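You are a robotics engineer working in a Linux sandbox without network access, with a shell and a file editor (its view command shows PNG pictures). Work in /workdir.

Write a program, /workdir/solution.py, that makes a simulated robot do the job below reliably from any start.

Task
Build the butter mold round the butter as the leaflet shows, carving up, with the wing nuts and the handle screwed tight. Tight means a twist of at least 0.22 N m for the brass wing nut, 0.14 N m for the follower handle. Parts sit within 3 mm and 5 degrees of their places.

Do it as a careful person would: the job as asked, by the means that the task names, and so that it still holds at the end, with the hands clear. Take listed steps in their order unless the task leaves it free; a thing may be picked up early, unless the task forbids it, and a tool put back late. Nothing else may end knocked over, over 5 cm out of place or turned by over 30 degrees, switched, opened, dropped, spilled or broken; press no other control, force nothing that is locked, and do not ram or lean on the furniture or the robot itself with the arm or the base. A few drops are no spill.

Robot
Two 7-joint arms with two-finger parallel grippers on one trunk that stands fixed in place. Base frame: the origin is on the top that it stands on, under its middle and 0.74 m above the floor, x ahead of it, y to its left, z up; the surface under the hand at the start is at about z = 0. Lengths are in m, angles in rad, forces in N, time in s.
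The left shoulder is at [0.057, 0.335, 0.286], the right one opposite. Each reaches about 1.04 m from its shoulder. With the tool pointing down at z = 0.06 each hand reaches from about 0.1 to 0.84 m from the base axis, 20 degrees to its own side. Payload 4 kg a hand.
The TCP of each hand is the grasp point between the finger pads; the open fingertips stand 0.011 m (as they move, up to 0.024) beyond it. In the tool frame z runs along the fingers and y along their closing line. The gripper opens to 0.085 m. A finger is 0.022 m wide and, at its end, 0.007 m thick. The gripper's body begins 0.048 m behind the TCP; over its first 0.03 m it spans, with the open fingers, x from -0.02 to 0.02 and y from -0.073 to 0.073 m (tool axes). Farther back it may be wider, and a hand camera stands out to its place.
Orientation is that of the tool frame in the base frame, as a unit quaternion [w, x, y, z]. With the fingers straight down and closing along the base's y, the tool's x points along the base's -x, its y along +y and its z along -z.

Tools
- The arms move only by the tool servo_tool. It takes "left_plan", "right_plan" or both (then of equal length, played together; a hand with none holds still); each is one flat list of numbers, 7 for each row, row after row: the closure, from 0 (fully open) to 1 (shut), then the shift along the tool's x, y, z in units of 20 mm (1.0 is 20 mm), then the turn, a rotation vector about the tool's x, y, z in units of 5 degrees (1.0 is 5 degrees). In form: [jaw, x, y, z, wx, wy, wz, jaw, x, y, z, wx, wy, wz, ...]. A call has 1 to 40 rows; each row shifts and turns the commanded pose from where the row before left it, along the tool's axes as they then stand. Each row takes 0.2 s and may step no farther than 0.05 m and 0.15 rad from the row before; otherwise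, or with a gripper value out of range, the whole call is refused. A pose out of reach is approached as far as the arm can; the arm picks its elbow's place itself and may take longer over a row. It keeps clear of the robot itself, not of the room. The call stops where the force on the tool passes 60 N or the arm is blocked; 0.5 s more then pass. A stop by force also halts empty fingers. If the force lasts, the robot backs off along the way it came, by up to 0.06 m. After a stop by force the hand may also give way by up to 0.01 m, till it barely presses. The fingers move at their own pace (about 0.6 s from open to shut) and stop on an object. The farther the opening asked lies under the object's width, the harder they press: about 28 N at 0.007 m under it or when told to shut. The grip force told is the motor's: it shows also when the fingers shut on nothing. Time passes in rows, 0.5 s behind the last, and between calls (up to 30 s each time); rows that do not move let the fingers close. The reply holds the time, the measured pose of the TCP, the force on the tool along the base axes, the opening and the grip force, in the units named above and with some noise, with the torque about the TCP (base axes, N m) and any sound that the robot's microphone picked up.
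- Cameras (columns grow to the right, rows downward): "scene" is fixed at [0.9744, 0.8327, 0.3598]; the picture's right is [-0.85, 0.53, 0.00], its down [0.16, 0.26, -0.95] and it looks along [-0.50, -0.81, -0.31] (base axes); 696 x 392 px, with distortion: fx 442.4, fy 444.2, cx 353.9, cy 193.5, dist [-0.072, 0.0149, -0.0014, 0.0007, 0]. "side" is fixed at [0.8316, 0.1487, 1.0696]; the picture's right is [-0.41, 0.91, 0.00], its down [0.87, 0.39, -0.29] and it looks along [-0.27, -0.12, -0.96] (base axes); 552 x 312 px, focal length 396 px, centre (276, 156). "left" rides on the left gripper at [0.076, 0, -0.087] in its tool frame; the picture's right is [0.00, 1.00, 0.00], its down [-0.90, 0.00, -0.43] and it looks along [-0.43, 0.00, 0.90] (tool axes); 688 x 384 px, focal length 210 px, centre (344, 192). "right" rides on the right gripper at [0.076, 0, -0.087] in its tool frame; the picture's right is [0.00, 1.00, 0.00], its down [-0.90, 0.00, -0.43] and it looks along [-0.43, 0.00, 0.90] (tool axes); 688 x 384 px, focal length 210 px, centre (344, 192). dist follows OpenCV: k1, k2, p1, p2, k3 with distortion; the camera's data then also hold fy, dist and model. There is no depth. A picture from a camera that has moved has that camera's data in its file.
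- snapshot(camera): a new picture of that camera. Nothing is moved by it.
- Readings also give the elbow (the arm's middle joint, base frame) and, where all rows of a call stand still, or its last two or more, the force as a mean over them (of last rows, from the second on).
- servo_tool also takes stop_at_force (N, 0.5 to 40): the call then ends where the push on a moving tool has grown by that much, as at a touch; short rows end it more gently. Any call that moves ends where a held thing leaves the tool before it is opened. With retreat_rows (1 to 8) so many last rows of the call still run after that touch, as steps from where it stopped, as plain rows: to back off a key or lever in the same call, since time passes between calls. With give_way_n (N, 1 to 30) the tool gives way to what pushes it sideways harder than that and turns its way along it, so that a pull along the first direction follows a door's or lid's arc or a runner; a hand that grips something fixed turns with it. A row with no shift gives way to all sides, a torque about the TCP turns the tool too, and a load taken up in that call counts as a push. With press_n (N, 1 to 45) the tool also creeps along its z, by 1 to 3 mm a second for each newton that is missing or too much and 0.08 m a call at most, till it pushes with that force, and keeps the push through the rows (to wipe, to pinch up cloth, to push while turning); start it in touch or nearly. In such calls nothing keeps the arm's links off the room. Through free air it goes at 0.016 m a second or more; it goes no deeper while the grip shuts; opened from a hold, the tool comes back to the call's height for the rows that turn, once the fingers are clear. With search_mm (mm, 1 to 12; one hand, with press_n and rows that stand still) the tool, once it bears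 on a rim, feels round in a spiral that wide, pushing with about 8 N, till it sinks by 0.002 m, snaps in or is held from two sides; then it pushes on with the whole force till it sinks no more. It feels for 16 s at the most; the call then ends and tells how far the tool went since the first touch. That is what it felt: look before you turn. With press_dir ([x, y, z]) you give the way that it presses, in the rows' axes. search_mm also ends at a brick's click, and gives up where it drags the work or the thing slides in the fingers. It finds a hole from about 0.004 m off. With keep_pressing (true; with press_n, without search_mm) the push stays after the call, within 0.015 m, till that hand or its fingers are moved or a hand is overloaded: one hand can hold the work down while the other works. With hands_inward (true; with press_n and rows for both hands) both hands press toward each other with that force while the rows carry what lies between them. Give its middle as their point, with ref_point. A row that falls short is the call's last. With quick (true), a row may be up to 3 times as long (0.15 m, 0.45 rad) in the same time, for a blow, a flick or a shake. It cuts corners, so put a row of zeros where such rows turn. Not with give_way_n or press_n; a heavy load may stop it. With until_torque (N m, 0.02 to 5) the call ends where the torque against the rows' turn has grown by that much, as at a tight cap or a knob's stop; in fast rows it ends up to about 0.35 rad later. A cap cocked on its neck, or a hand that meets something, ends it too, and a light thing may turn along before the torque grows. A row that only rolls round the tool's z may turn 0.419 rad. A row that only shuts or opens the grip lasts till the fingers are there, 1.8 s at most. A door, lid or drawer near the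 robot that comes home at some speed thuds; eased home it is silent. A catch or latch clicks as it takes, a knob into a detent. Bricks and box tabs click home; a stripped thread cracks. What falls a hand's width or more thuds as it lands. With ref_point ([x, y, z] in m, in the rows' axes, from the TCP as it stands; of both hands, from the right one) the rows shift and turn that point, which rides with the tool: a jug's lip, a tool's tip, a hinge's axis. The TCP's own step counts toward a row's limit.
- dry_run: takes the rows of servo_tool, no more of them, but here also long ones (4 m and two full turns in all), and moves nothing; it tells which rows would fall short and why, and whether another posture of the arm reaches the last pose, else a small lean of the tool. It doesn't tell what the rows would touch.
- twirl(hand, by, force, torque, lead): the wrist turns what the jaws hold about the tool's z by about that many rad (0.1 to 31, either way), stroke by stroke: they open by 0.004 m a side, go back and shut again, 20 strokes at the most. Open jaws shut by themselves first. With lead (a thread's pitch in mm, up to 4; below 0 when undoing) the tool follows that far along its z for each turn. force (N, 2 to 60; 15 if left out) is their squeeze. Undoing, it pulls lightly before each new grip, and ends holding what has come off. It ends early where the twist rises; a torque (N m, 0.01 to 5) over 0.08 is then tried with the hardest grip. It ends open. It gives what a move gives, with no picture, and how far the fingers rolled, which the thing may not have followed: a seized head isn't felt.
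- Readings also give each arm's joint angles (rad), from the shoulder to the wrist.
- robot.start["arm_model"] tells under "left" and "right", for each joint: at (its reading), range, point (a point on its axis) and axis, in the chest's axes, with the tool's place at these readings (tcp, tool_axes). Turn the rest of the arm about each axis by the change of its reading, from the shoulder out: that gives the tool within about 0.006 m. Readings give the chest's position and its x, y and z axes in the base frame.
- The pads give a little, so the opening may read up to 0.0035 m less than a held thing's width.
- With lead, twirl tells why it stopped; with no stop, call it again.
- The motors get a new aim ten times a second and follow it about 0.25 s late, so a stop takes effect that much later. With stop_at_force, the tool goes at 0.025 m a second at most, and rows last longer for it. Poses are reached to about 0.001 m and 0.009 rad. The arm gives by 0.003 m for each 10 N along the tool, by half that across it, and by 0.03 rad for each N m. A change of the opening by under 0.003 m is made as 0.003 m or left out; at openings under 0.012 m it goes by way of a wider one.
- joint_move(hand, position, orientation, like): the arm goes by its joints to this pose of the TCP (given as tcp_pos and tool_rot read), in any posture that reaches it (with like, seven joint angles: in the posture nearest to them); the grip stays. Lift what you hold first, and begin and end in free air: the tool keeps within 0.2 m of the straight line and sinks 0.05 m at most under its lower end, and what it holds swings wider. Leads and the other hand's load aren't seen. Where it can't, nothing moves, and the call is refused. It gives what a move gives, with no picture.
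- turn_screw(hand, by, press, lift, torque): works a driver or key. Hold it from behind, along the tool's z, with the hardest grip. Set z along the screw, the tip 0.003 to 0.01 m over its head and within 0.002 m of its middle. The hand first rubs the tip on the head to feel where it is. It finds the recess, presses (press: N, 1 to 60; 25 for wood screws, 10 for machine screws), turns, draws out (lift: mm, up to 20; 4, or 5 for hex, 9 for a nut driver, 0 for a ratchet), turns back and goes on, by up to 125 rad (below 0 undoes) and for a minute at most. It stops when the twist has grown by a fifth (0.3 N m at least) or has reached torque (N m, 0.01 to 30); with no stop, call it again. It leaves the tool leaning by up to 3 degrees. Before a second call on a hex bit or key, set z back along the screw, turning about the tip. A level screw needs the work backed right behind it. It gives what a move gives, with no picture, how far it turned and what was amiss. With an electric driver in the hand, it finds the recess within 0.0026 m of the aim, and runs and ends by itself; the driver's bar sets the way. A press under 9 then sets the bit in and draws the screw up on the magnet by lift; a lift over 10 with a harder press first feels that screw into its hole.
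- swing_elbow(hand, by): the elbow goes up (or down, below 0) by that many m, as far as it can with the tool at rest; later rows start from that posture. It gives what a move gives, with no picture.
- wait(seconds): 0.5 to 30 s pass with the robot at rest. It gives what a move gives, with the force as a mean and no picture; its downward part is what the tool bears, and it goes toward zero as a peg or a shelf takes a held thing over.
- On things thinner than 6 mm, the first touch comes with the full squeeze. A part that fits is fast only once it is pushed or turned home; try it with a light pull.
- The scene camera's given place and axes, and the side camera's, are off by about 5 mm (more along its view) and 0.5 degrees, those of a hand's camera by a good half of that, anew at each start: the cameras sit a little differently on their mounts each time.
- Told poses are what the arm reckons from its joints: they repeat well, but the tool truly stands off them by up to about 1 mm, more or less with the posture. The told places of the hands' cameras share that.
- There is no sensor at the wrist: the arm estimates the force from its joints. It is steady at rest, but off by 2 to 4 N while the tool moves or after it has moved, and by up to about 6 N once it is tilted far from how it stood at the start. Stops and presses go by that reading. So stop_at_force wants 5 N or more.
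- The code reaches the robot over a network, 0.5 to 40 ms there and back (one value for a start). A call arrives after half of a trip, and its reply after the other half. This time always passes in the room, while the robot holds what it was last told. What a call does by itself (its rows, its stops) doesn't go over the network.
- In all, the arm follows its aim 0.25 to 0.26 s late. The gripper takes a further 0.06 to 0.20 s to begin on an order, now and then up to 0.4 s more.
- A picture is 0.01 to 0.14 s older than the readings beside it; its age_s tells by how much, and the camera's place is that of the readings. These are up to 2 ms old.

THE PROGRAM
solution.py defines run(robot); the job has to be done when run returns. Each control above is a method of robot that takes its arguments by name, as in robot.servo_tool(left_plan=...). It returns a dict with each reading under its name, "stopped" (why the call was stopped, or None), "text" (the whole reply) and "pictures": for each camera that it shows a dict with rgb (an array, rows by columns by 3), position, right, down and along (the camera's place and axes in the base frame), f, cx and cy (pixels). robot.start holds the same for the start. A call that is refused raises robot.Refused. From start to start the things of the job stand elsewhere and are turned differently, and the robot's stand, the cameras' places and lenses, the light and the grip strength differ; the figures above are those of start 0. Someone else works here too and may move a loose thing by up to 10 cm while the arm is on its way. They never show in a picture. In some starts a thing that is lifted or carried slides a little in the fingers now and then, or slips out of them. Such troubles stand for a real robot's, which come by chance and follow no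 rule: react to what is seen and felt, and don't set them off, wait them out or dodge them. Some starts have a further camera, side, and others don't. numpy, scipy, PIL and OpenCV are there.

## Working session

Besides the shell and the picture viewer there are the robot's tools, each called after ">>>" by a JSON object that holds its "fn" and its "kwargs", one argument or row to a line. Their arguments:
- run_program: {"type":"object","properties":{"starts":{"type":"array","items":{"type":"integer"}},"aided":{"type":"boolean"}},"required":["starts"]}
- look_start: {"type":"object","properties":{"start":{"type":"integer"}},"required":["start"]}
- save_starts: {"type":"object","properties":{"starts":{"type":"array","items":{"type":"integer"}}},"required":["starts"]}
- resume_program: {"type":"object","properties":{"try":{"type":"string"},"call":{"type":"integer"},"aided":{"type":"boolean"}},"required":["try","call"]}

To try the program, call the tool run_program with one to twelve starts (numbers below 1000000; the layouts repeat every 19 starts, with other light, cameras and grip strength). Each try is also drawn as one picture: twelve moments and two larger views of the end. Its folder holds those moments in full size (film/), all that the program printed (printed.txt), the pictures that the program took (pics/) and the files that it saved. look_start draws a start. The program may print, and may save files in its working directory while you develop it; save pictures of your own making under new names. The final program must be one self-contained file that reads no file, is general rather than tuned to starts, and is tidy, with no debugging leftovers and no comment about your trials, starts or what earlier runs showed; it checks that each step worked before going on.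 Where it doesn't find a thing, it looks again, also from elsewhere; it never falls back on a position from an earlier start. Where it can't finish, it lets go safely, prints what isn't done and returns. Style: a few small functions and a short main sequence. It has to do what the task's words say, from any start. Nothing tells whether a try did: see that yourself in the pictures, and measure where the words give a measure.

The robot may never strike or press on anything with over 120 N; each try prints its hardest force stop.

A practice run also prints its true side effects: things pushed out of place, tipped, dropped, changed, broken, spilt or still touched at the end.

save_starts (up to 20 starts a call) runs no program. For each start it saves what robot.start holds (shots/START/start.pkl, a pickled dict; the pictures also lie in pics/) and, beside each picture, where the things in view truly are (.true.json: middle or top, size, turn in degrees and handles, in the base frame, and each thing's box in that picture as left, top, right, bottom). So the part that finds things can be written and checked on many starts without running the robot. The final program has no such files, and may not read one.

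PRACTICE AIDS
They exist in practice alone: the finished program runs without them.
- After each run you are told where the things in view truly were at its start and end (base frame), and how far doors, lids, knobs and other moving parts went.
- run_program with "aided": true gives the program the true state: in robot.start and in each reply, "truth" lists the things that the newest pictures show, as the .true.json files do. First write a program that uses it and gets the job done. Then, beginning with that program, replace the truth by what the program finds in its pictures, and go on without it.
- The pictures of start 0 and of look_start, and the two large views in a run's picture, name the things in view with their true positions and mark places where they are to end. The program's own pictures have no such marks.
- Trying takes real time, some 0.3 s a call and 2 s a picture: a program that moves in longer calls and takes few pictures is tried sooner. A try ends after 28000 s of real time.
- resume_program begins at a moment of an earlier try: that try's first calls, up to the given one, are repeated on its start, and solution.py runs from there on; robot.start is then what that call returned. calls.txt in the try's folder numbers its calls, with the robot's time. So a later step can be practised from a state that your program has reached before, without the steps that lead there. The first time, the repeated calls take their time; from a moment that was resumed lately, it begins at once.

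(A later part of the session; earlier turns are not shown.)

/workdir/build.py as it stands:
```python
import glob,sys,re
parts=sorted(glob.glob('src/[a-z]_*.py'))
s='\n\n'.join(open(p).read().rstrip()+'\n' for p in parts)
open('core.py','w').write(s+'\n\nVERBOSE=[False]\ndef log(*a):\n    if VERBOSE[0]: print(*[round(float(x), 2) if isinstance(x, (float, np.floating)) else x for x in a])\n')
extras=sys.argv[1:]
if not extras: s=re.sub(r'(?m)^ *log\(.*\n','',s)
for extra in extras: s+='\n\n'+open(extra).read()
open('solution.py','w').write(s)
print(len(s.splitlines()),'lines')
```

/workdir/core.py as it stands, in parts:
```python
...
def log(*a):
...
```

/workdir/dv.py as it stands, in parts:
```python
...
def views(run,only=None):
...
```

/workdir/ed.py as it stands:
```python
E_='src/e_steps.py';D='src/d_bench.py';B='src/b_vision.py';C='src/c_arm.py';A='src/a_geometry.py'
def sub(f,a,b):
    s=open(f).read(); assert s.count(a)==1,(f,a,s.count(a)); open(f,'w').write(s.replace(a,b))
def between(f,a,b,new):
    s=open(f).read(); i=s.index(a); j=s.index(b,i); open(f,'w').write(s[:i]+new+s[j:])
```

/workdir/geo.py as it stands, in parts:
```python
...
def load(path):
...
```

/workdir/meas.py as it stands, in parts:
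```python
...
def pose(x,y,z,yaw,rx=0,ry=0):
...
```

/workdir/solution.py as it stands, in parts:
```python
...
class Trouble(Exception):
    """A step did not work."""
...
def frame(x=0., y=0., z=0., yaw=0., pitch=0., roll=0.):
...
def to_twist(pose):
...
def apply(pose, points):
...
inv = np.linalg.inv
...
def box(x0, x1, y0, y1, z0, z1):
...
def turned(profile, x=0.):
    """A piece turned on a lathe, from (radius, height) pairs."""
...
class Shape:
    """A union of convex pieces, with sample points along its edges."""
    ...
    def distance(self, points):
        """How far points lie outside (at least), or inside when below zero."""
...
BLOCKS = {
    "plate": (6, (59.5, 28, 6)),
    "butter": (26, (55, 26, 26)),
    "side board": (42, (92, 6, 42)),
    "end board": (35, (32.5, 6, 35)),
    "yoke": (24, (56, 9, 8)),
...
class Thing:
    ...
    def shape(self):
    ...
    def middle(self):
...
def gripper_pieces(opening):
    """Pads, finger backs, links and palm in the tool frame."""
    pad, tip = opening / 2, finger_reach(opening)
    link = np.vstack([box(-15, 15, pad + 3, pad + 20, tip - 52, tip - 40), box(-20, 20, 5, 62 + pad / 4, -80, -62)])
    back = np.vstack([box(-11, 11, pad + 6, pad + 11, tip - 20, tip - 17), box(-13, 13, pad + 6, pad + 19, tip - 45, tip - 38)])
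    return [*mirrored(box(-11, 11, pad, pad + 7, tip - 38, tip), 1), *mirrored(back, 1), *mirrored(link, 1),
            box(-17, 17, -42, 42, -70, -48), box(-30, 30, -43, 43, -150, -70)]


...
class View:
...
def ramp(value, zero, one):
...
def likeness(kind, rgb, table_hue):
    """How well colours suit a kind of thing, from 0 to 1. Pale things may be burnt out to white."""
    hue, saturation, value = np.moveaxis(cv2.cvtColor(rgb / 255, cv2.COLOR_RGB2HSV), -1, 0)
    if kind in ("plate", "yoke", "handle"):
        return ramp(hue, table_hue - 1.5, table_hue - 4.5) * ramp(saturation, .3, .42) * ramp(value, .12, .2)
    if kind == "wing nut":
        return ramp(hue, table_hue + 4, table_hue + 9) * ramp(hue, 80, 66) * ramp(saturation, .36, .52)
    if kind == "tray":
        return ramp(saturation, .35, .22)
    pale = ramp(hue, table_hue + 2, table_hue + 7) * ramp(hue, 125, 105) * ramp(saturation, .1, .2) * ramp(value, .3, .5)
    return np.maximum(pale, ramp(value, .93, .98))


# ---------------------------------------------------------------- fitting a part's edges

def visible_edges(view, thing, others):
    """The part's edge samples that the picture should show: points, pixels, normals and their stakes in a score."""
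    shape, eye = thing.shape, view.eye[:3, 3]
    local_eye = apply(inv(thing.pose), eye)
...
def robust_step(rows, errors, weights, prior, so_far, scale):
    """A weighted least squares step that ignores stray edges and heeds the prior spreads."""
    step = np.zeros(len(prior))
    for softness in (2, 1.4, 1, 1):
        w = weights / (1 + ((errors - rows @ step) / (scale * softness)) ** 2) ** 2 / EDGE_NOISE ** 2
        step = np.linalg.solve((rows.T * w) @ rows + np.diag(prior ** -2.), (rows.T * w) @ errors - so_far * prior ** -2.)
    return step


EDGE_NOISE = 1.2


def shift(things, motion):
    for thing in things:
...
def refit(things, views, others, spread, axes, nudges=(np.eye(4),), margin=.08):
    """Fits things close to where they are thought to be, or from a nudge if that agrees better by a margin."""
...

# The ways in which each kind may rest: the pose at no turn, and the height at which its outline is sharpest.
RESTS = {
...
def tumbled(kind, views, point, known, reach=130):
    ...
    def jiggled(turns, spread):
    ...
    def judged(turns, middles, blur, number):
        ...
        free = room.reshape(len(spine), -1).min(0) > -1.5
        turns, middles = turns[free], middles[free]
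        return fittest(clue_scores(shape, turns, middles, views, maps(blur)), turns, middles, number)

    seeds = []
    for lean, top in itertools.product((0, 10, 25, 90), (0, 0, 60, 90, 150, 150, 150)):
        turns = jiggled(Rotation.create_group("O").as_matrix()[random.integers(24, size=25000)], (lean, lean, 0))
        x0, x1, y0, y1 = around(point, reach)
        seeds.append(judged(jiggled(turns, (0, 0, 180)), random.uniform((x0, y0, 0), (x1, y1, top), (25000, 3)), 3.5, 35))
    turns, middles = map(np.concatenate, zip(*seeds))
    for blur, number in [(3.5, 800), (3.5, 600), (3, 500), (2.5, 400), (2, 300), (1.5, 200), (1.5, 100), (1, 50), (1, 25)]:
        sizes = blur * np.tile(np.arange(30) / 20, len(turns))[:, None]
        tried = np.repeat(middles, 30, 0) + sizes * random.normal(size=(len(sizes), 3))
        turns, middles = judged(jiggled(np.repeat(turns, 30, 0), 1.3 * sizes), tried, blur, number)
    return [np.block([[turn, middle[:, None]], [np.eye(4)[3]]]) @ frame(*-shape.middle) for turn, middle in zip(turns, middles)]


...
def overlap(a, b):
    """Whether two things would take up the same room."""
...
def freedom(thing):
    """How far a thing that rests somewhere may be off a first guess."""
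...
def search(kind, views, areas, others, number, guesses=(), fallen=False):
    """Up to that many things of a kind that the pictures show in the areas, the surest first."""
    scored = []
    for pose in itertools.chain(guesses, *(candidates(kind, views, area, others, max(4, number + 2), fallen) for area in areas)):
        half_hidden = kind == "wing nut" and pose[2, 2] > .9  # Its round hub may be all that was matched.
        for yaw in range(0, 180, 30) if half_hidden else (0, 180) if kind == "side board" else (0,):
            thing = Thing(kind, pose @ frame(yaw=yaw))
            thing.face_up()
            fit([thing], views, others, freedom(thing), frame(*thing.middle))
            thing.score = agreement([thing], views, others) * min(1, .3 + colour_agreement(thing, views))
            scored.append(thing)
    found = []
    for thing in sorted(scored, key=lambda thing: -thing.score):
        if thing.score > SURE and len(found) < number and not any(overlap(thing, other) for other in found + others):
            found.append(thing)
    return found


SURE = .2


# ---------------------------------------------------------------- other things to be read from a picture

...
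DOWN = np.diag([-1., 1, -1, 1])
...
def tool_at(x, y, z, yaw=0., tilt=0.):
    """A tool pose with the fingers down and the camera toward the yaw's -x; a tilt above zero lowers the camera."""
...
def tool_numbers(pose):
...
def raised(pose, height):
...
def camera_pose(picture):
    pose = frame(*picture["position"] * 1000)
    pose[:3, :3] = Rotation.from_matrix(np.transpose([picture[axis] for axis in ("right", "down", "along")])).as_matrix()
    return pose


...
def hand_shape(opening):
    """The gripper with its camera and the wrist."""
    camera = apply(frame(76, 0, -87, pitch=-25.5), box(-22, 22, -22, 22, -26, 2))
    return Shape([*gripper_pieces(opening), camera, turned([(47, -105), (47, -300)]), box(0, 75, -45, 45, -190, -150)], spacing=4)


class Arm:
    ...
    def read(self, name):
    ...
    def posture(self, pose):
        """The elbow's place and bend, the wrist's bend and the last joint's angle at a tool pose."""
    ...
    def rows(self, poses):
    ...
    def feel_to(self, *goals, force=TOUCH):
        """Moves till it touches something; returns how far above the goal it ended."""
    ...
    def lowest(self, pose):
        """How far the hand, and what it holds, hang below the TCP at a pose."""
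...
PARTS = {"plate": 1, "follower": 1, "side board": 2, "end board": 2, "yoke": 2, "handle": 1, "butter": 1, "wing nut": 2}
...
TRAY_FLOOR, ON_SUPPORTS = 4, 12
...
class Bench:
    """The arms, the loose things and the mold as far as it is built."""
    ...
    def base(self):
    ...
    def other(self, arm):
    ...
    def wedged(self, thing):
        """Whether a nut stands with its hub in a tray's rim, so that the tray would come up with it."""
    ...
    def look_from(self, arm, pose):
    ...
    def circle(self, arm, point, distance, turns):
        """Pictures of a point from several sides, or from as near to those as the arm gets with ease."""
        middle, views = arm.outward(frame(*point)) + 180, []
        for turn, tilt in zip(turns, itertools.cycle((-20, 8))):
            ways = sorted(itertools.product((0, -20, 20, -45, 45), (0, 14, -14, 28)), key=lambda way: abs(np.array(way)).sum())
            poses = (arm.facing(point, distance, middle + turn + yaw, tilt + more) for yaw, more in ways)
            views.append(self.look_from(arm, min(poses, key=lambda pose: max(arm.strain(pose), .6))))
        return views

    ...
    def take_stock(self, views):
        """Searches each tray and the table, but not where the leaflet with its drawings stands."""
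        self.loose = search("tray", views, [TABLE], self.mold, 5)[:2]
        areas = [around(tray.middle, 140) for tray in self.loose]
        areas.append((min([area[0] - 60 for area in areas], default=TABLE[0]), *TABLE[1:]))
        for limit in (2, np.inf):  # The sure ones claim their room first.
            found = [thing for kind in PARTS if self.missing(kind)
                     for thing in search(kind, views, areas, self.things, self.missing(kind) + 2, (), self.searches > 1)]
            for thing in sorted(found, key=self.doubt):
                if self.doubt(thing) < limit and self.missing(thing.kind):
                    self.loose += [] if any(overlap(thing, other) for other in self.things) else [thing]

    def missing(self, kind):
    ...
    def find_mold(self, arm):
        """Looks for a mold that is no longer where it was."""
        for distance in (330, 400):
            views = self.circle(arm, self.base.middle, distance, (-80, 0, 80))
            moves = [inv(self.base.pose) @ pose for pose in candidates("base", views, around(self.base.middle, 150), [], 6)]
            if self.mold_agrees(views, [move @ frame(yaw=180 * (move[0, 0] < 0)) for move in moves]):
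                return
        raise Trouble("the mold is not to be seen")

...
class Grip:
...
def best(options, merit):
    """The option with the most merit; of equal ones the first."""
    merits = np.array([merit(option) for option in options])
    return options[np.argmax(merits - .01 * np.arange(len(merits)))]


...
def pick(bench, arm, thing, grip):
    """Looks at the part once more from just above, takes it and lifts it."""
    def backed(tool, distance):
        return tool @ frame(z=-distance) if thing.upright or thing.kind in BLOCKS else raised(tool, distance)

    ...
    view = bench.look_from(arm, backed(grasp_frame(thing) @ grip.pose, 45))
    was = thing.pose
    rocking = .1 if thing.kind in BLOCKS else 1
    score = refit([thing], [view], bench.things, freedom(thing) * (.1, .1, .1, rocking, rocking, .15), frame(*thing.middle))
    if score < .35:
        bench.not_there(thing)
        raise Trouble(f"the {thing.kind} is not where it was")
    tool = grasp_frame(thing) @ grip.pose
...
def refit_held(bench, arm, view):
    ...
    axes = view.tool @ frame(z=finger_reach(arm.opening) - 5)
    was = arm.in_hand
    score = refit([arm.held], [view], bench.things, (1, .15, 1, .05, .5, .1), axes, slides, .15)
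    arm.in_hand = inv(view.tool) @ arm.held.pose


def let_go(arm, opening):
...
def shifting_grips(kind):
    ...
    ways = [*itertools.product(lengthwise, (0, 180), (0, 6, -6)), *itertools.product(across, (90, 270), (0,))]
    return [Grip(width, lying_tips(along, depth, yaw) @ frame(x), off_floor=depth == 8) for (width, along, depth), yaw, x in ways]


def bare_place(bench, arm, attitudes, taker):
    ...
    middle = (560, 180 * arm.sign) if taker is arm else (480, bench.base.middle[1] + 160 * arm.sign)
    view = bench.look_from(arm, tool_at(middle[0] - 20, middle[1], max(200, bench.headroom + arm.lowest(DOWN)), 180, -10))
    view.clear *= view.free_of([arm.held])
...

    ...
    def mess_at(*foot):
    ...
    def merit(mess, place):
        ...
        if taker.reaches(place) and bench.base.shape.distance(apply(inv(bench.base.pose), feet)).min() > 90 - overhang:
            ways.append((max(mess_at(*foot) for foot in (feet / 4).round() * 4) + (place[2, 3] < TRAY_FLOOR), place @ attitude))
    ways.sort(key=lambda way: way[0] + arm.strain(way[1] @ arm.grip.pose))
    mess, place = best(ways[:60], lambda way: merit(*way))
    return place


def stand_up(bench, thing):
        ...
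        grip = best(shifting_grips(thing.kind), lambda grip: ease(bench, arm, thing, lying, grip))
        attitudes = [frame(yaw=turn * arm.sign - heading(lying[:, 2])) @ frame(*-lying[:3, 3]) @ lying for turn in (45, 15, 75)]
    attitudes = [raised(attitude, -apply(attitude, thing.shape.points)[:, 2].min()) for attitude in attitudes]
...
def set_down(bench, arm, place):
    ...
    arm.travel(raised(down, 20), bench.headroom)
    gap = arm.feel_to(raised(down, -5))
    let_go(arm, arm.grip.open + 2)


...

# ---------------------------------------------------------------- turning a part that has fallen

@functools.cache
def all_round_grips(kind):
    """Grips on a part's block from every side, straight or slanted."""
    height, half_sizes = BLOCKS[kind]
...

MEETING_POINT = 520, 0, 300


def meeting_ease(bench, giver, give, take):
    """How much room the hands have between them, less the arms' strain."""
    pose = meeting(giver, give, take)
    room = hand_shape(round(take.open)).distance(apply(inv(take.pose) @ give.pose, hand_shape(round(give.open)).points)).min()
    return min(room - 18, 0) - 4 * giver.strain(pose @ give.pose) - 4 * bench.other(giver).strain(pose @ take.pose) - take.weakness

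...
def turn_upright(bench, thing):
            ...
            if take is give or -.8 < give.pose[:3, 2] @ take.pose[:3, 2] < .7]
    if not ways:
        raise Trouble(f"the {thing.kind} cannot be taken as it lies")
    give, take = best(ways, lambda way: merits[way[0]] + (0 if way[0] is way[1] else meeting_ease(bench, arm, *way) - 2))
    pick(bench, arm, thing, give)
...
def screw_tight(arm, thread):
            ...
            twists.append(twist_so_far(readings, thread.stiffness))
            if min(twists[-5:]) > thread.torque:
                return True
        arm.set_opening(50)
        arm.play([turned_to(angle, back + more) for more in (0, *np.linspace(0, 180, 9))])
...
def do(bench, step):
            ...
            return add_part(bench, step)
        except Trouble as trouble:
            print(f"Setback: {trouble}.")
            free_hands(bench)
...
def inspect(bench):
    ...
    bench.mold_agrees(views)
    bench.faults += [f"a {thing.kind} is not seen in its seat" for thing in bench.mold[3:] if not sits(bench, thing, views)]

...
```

```bash
cd /workdir && cp solution.py /tmp/before.py && python - <<'E'
from ed import *
def wrap(f,a,b,indent): sub(f,a+' '+b,a+'\n'+' '*indent+b)
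wrap(B,'box(-11, 11, pad + 6, pad + 11, tip - 20, tip - 17),','box(-13, 13',22)
sub(B,'pale = ramp(hue, table_hue + 2, table_hue + 7) * ramp(hue, 125, 105) * ramp(saturation, .1, .2) * ramp(value, .3, .5)',
 'pale = (ramp(hue, table_hue + 2, table_hue + 7) * ramp(hue, 125, 105)\n            * ramp(saturation, .1, .2) * ramp(value, .3, .5))')
wrap(B,'np.diag(prior ** -2.),','(rows.T * w) @ errors',31)
wrap(B,'seeds.append(judged(jiggled(turns, (0, 0, 180)),','random.uniform',28)
wrap(B,'(2.5, 400), (2, 300),','(1.5, 200)',25)
wrap(B,'@ frame(*-shape.middle)','for turn, middle in zip',12)
wrap(B,'max(4, number + 2), fallen)','for area in areas)):',43)
sub(C,'''    pose[:3, :3] = Rotation.from_matrix(np.transpose([picture[axis] for axis in ("right", "down", "along")])).as_matrix()''',
'''    axes = [picture[axis] for axis in ("right", "down", "along")]
    pose[:3, :3] = Rotation.from_matrix(np.transpose(axes)).as_matrix()''')
sub(C,'''    return Shape([*gripper_pieces(opening), camera, turned([(47, -105), (47, -300)]), box(0, 75, -45, 45, -190, -150)], spacing=4)''',
'''    wrist = turned([(47, -105), (47, -300)]), box(0, 75, -45, 45, -190, -150)
    return Shape([*gripper_pieces(opening), camera, *wrist], spacing=4)''')
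wrap(D,'(0, 14, -14, 28)),','key=lambda way',26)
sub(D,'''            found = [thing for kind in PARTS if self.missing(kind)
                     for thing in search(kind, views, areas, self.things, self.missing(kind) + 2, (), self.searches > 1)]''',
'''            found = [thing for kind in PARTS if self.missing(kind) for thing in
                     search(kind, views, areas, self.things, self.missing(kind) + 2, fallen=self.searches > 1)]''')
wrap(D,'moves = [inv(self.base.pose) @ pose','for pose in candidates',21)
sub(E_,'''    was = thing.pose
    rocking = .1 if thing.kind in BLOCKS else 1
    score = refit([thing], [view], bench.things, freedom(thing) * (.1, .1, .1, rocking, rocking, .15), frame(*thing.middle))
    log("pick", thing.kind, to_twist(thing.pose), to_twist(inv(was) @ thing.pose), score)
    if score < .35:
''','''    rocking = .1 if thing.kind in BLOCKS else 1
    spread = freedom(thing) * (.1, .1, .1, rocking, rocking, .15)
    log("pick", thing.kind, to_twist(thing.pose))
    if refit([thing], [view], bench.things, spread, frame(*thing.middle)) < .35:
''')
sub(E_,'''    was = arm.in_hand
    score = refit([arm.held], [view], bench.things, (1, .15, 1, .05, .5, .1), axes, slides, .15)
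    arm.in_hand = inv(view.tool) @ arm.held.pose
    log("held", to_twist(inv(axes) @ view.tool @ arm.in_hand @ inv(was) @ inv(view.tool) @ axes), score, arm.opening)
''','''    refit([arm.held], [view], bench.things, (1, .15, 1, .05, .5, .1), axes, slides, .15)
    log("held", to_twist(inv(axes) @ arm.held.pose @ inv(arm.in_hand) @ inv(view.tool) @ axes), arm.opening)
    arm.in_hand = inv(view.tool) @ arm.held.pose
''')
sub(E_,'''    gap = arm.feel_to(raised(down, -5))
    log("down gap", gap - 5, arm.read("joint angles"), arm.read("elbow"))
''','''    arm.feel_to(raised(down, -5))
''')
wrap(E_,'off_floor=depth == 8)','for (width, along, depth)',12)
sub(E_,'''    view = bench.look_from(arm, tool_at(middle[0] - 20, middle[1], max(200, bench.headroom + arm.lowest(DOWN)), 180, -10))''',
'''    height = max(200, bench.headroom + arm.lowest(DOWN))
    view = bench.look_from(arm, tool_at(middle[0] - 20, middle[1], height, 180, -10))''')
sub(E_,'''            ways.append((max(mess_at(*foot) for foot in (feet / 4).round() * 4) + (place[2, 3] < TRAY_FLOOR), place @ attitude))''',
'''            mess = max(mess_at(*foot) for foot in (feet / 4).round() * 4)
            ways.append((mess + (place[2, 3] < TRAY_FLOOR), place @ attitude))''')
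sub(E_,'''    mess, place = best(ways[:60], lambda way: merit(*way))
    log("set down at", mess, to_twist(place), tool_numbers(place @ arm.grip.pose), arm.posture(place @ arm.grip.pose))
    return place
''','''    return best(ways[:60], lambda way: merit(*way))[1]
''')
wrap(E_,'@ frame(*-lying[:3, 3]) @ lying','for turn in (45, 15, 75)]',21)
sub(E_,'''    room = hand_shape(round(take.open)).distance(apply(inv(take.pose) @ give.pose, hand_shape(round(give.open)).points)).min()
    return min(room - 18, 0) - 4 * giver.strain(pose @ give.pose) - 4 * bench.other(giver).strain(pose @ take.pose) - take.weakness''',
'''    giving_hand = apply(inv(take.pose) @ give.pose, hand_shape(round(give.open)).points)
    room = hand_shape(round(take.open)).distance(giving_hand).min()
    strain = giver.strain(pose @ give.pose) + bench.other(giver).strain(pose @ take.pose)
    return min(room - 18, 0) - 4 * strain - take.weakness''')
wrap(E_,'lambda way: merits[way[0]]','+ (0 if way[0] is way[1]',22)
wrap(E_,'is not seen in its seat"','for thing in bench.mold[3:]',21)
sub(E_,'''    merits = np.array([merit(option) for option in options])
''','''    if not options:
        raise Trouble("there is no room to do it")
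    merits = np.array([merit(option) for option in options])
''')
sub(E_,'''    if not ways:
        raise Trouble(f"the {thing.kind} cannot be taken as it lies")
''','')
sub(E_,'''MEETING_POINT = 520, 0, 300


''','')
sub(E_,'''# ---------------------------------------------------------------- turning a part that has fallen
''','''# ---------------------------------------------------------------- turning a part that has fallen

MEETING_POINT = 520, 0, 300

''')
sub(B,'''EDGE_NOISE = 1.2


''','')
sub(B,'''# ---------------------------------------------------------------- fitting a part's edges
''','''# ---------------------------------------------------------------- fitting a part's edges

EDGE_NOISE = 1.2

''')
sub(B,'''SURE = .2


''','')
sub(B,'''# The ways in which each kind may rest''','''LEAST_SCORE = .2

# The ways in which each kind may rest''')
sub(B,'''        if thing.score > SURE and len(found) < number and not any(overlap(thing, other) for other in found + others):''',
'''        if thing.score > LEAST_SCORE and len(found) < number and not any(overlap(thing, t) for t in found + others):''')
sub(E_,'''    except Trouble as trouble:
        bench.faults += [str(trouble)]''','''    except Exception as trouble:  # Whatever went wrong, the hands are to let go and clear the table.
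        bench.faults += [str(trouble)]''')
E
python build.py && diff <(python -c "import ast;print(ast.unparse(ast.parse(open('/tmp/before.py').read())))") <(python -c "import ast;print(ast.unparse(ast.parse(open('solution.py').read())))") | cut -c1-190; awk 'length>120' solution.py | wc -l; grep -n "log(\|open(\|pickle\|truth" solution.py; tail -22 solution.py
```

```text
1764 lines
228a229
> EDGE_NOISE = 1.2
301d301
< EDGE_NOISE = 1.2
350a351
> LEAST_SCORE = 0.2
539c540
<         if thing.score > SURE and len(found) < number and (not any((overlap(thing, other) for other in found + others))):
---
>         if thing.score > LEAST_SCORE and len(found) < number and (not any((overlap(thing, t) for t in found + others))):
542d542
< SURE = 0.2
577c577,578
<     pose[:3, :3] = Rotation.from_matrix(np.transpose([picture[axis] for axis in ('right', 'down', 'along')])).as_matrix()
---
>     axes = [picture[axis] for axis in ('right', 'down', 'along')]
>     pose[:3, :3] = Rotation.from_matrix(np.transpose(axes)).as_matrix()
584c585,586
<     return Shape([*gripper_pieces(opening), camera, turned([(47, -105), (47, -300)]), box(0, 75, -45, 45, -190, -150)], spacing=4)
---
>     wrist = (turned([(47, -105), (47, -300)]), box(0, 75, -45, 45, -190, -150))
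>     return Shape([*gripper_pieces(opening), camera, *wrist], spacing=4)
863c865
<             found = [thing for kind in PARTS if self.missing(kind) for thing in search(kind, views, areas, self.things, self.missing(kind) + 2, (), self.searches > 1)]
---
>             found = [thing for kind in PARTS if self.missing(kind) for thing in search(kind, views, areas, self.things, self.missing(kind) + 2, fallen=self.searches > 1)]
996a999,1000
>     if not options:
>         raise Trouble('there is no room to do it')
1040d1043
<     was = thing.pose
1042,1043c1045,1046
<     score = refit([thing], [view], bench.things, freedom(thing) * (0.1, 0.1, 0.1, rocking, rocking, 0.15), frame(*thing.middle))
<     if score < 0.35:
---
>     spread = freedom(thing) * (0.1, 0.1, 0.1, rocking, rocking, 0.15)
>     if refit([thing], [view], bench.things, spread, frame(*thing.middle)) < 0.35:
1073,1074c1076
<     was = arm.in_hand
<     score = refit([arm.held], [view], bench.things, (1, 0.15, 1, 0.05, 0.5, 0.1), axes, slides, 0.15)
---
>     refit([arm.held], [view], bench.things, (1, 0.15, 1, 0.05, 0.5, 0.1), axes, slides, 0.15)
1105c1107,1108
<     view = bench.look_from(arm, tool_at(middle[0] - 20, middle[1], max(200, bench.headroom + arm.lowest(DOWN)), 180, -10))
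---
>     height = max(200, bench.headroom + arm.lowest(DOWN))
>     view = bench.look_from(arm, tool_at(middle[0] - 20, middle[1], height, 180, -10))
1123c1126,1127
<             ways.append((max((mess_at(*foot) for foot in (feet / 4).round() * 4)) + (place[2, 3] < TRAY_FLOOR), place @ attitude))
---
>             mess = max((mess_at(*foot) for foot in (feet / 4).round() * 4))
>             ways.append((mess + (place[2, 3] < TRAY_FLOOR), place @ attitude))
1125,1126c1129
<     mess, place = best(ways[:60], lambda way: merit(*way))
<     return place
---
>     return best(ways[:60], lambda way: merit(*way))[1]
1146c1149
<     gap = arm.feel_to(raised(down, -5))
---
>     arm.feel_to(raised(down, -5))
1156a1160
> MEETING_POINT = (520, 0, 300)
1180d1183
< MEETING_POINT = (520, 0, 300)
1185,1186c1188,1191
<     room = hand_shape(round(take.open)).distance(apply(inv(take.pose) @ give.pose, hand_shape(round(give.open)).points)).min()
<     return min(room - 18, 0) - 4 * giver.strain(pose @ give.pose) - 4 * bench.other(giver).strain(pose @ take.pose) - take.weakness
---
>     giving_hand = apply(inv(take.pose) @ give.pose, hand_shape(round(give.open)).points)
>     room = hand_shape(round(take.open)).distance(giving_hand).min()
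>     strain = giver.strain(pose @ give.pose) + bench.other(giver).strain(pose @ take.pose)
>     return min(room - 18, 0) - 4 * strain - take.weakness
1218,1219d1222
<     if not ways:
<         raise Trouble(f'the {thing.kind} cannot be taken as it lies')
1494c1497
<     except Trouble as trouble:
---
>     except Exception as trouble:
0
    """A last look round the finished mold; the plate and the butter are hidden in it."""
    views = bench.circle(bench.arms[0], apply(bench.base.pose, (0, 0, 80)), 230, (-110, -40, 40, 110))
    bench.mold_agrees(views)
    bench.faults += [f"a {thing.kind} is not seen in its seat"
                     for thing in bench.mold[3:] if not sits(bench, thing, views)]


def run(robot):
    bench, to_do = Bench(robot), list(LEAFLET)
    try:
        bench.set_up()
        while to_do:
            do(bench, to_do[0])
            to_do.pop(0)
        inspect(bench)
    except Exception as trouble:  # Whatever went wrong, the hands are to let go and clear the table.
        bench.faults += [str(trouble)] + [f"no {step.kind} added" for step in to_do]
    free_hands(bench)
    for arm in bench.arms:
        with contextlib.suppress(Trouble):
            bench.withdraw(arm)
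    print("Not done: " + "; ".join(bench.faults) + "." if bench.faults else "The mold is built and screwed tight.")
```

```bash
cd /workdir && python - <<'E'
import numpy as np,re
for s in range(300,308):
    runs=[];cur=[]
    for l in open(f'runs/038_start{s}/log.txt'):
        p=l.split()
        if len(p)>2 and p[2]=='at': cur.append([float(x) for x in p[3:6]])
        elif cur: runs.append(np.array(cur));cur=[]
    print(s,' | '.join('turned %4d free %.2f last5 %.2f fit %.2f'%(r[-1,0],r[:4,1].mean(),r[-5:,1].mean(),r[-1,2]) for r in runs))
E
```

```text
300 turned 2223 free 0.01 last5 0.30 fit 0.35 | turned 2223 free 0.02 last5 0.52 fit 0.40 | turned 1089 free -0.04 last5 0.38 fit 0.37
301 turned 2205 free 0.07 last5 0.34 fit 0.35 | turned 2216 free 0.15 last5 0.45 fit 0.37 | turned 1087 free 0.13 last5 0.39 fit 0.29
302 turned 2206 free 0.05 last5 0.33 fit 0.35 | turned 2215 free 0.14 last5 0.44 fit 0.37 | turned 1081 free 0.07 last5 0.28 fit 0.25
303 turned 2206 free 0.02 last5 0.27 fit 0.34 | turned 2218 free -0.01 last5 0.36 fit 0.37 | turned 1081 free -0.06 last5 0.18 fit 0.26
304 turned 2218 free 0.01 last5 0.42 fit 0.38 | turned 2212 free -0.02 last5 0.29 fit 0.35 | turned 1080 free -0.06 last5 0.14 fit 0.23
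305 turned 2207 free 0.14 last5 0.35 fit 0.35 | turned 2213 free 0.01 last5 0.44 fit 0.39 | turned 1080 free 0.06 last5 0.24 fit 0.27
306 turned 2221 free -0.04 last5 0.27 fit 0.37 | turned 2219 free -0.07 last5 0.28 fit 0.37 | turned 1087 free -0.10 last5 0.34 fit 0.33
307 turned 2210 free -0.09 last5 0.22 fit 0.35 | turned 2218 free -0.13 last5 0.28 fit 0.37 | turned 1096 free -0.18 last5 0.14 fit 0.27
```

```bash
cd /workdir && python - <<'E'
from ed import *
sub(E_,'''            if min(twists[-5:]) > thread.torque:
''','''            if min(twists[-5:]) > thread.torque:
                print(f"The {arm.held.kind} is tight at {twists[-1]:.2f} N m.")
''')
E
python build.py && cat > /tmp/t.py <<'E'
from dv import *
for run,ns in [('043_start141',range(55,63)),('035_start141',range(50,420))]+[(f'038_start{s}',range(395,470)) for s in (302,303,304,307)]:
    out=set()
    with open(f'runs/{run}/views.pkl','rb') as f:
        while True:
            try: e=pickle.load(f)
            except EOFError: break
            b=Bench.__new__(Bench);b.loose=[thing(d) for d in e['state']['loose']]
            for t in b.loose:
                if t.kind=='wing nut' and t.middle[2]<25: out.add((tuple((t.middle[:2]//10*10).astype(int).tolist()),bool(b.wedged(t))))
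    print(run,sorted(out))
E
OMP_NUM_THREADS=1 timeout 300 python - < /tmp/t.py; python -c "import py_compile;py_compile.compile('solution.py',doraise=True)"; cp solution.py /tmp/final_v1.py; cp -r src /tmp/src_final_v1; md5sum solution.py
```

```text
1765 lines
043_start141 [((620, 190), False), ((630, 410), True)]
035_start141 [((620, 190), False), ((630, 410), True)]
038_start302 [((560, 320), False), ((620, 130), False), ((620, 140), False), ((630, 140), False), ((630, 390), False)]
038_start303 [((370, 390), False), ((560, 340), False), ((570, 190), False), ((580, 190), False)]
038_start304 [((470, 330), False), ((480, 330), False), ((620, 280), False), ((630, 190), False), ((630, 320), False), ((630, 330), False)]
038_start307 [((620, 340), False), ((630, 190), False), ((630, 200), False)]
3f766152485afdddf01654a8eceff14b  solution.py
```

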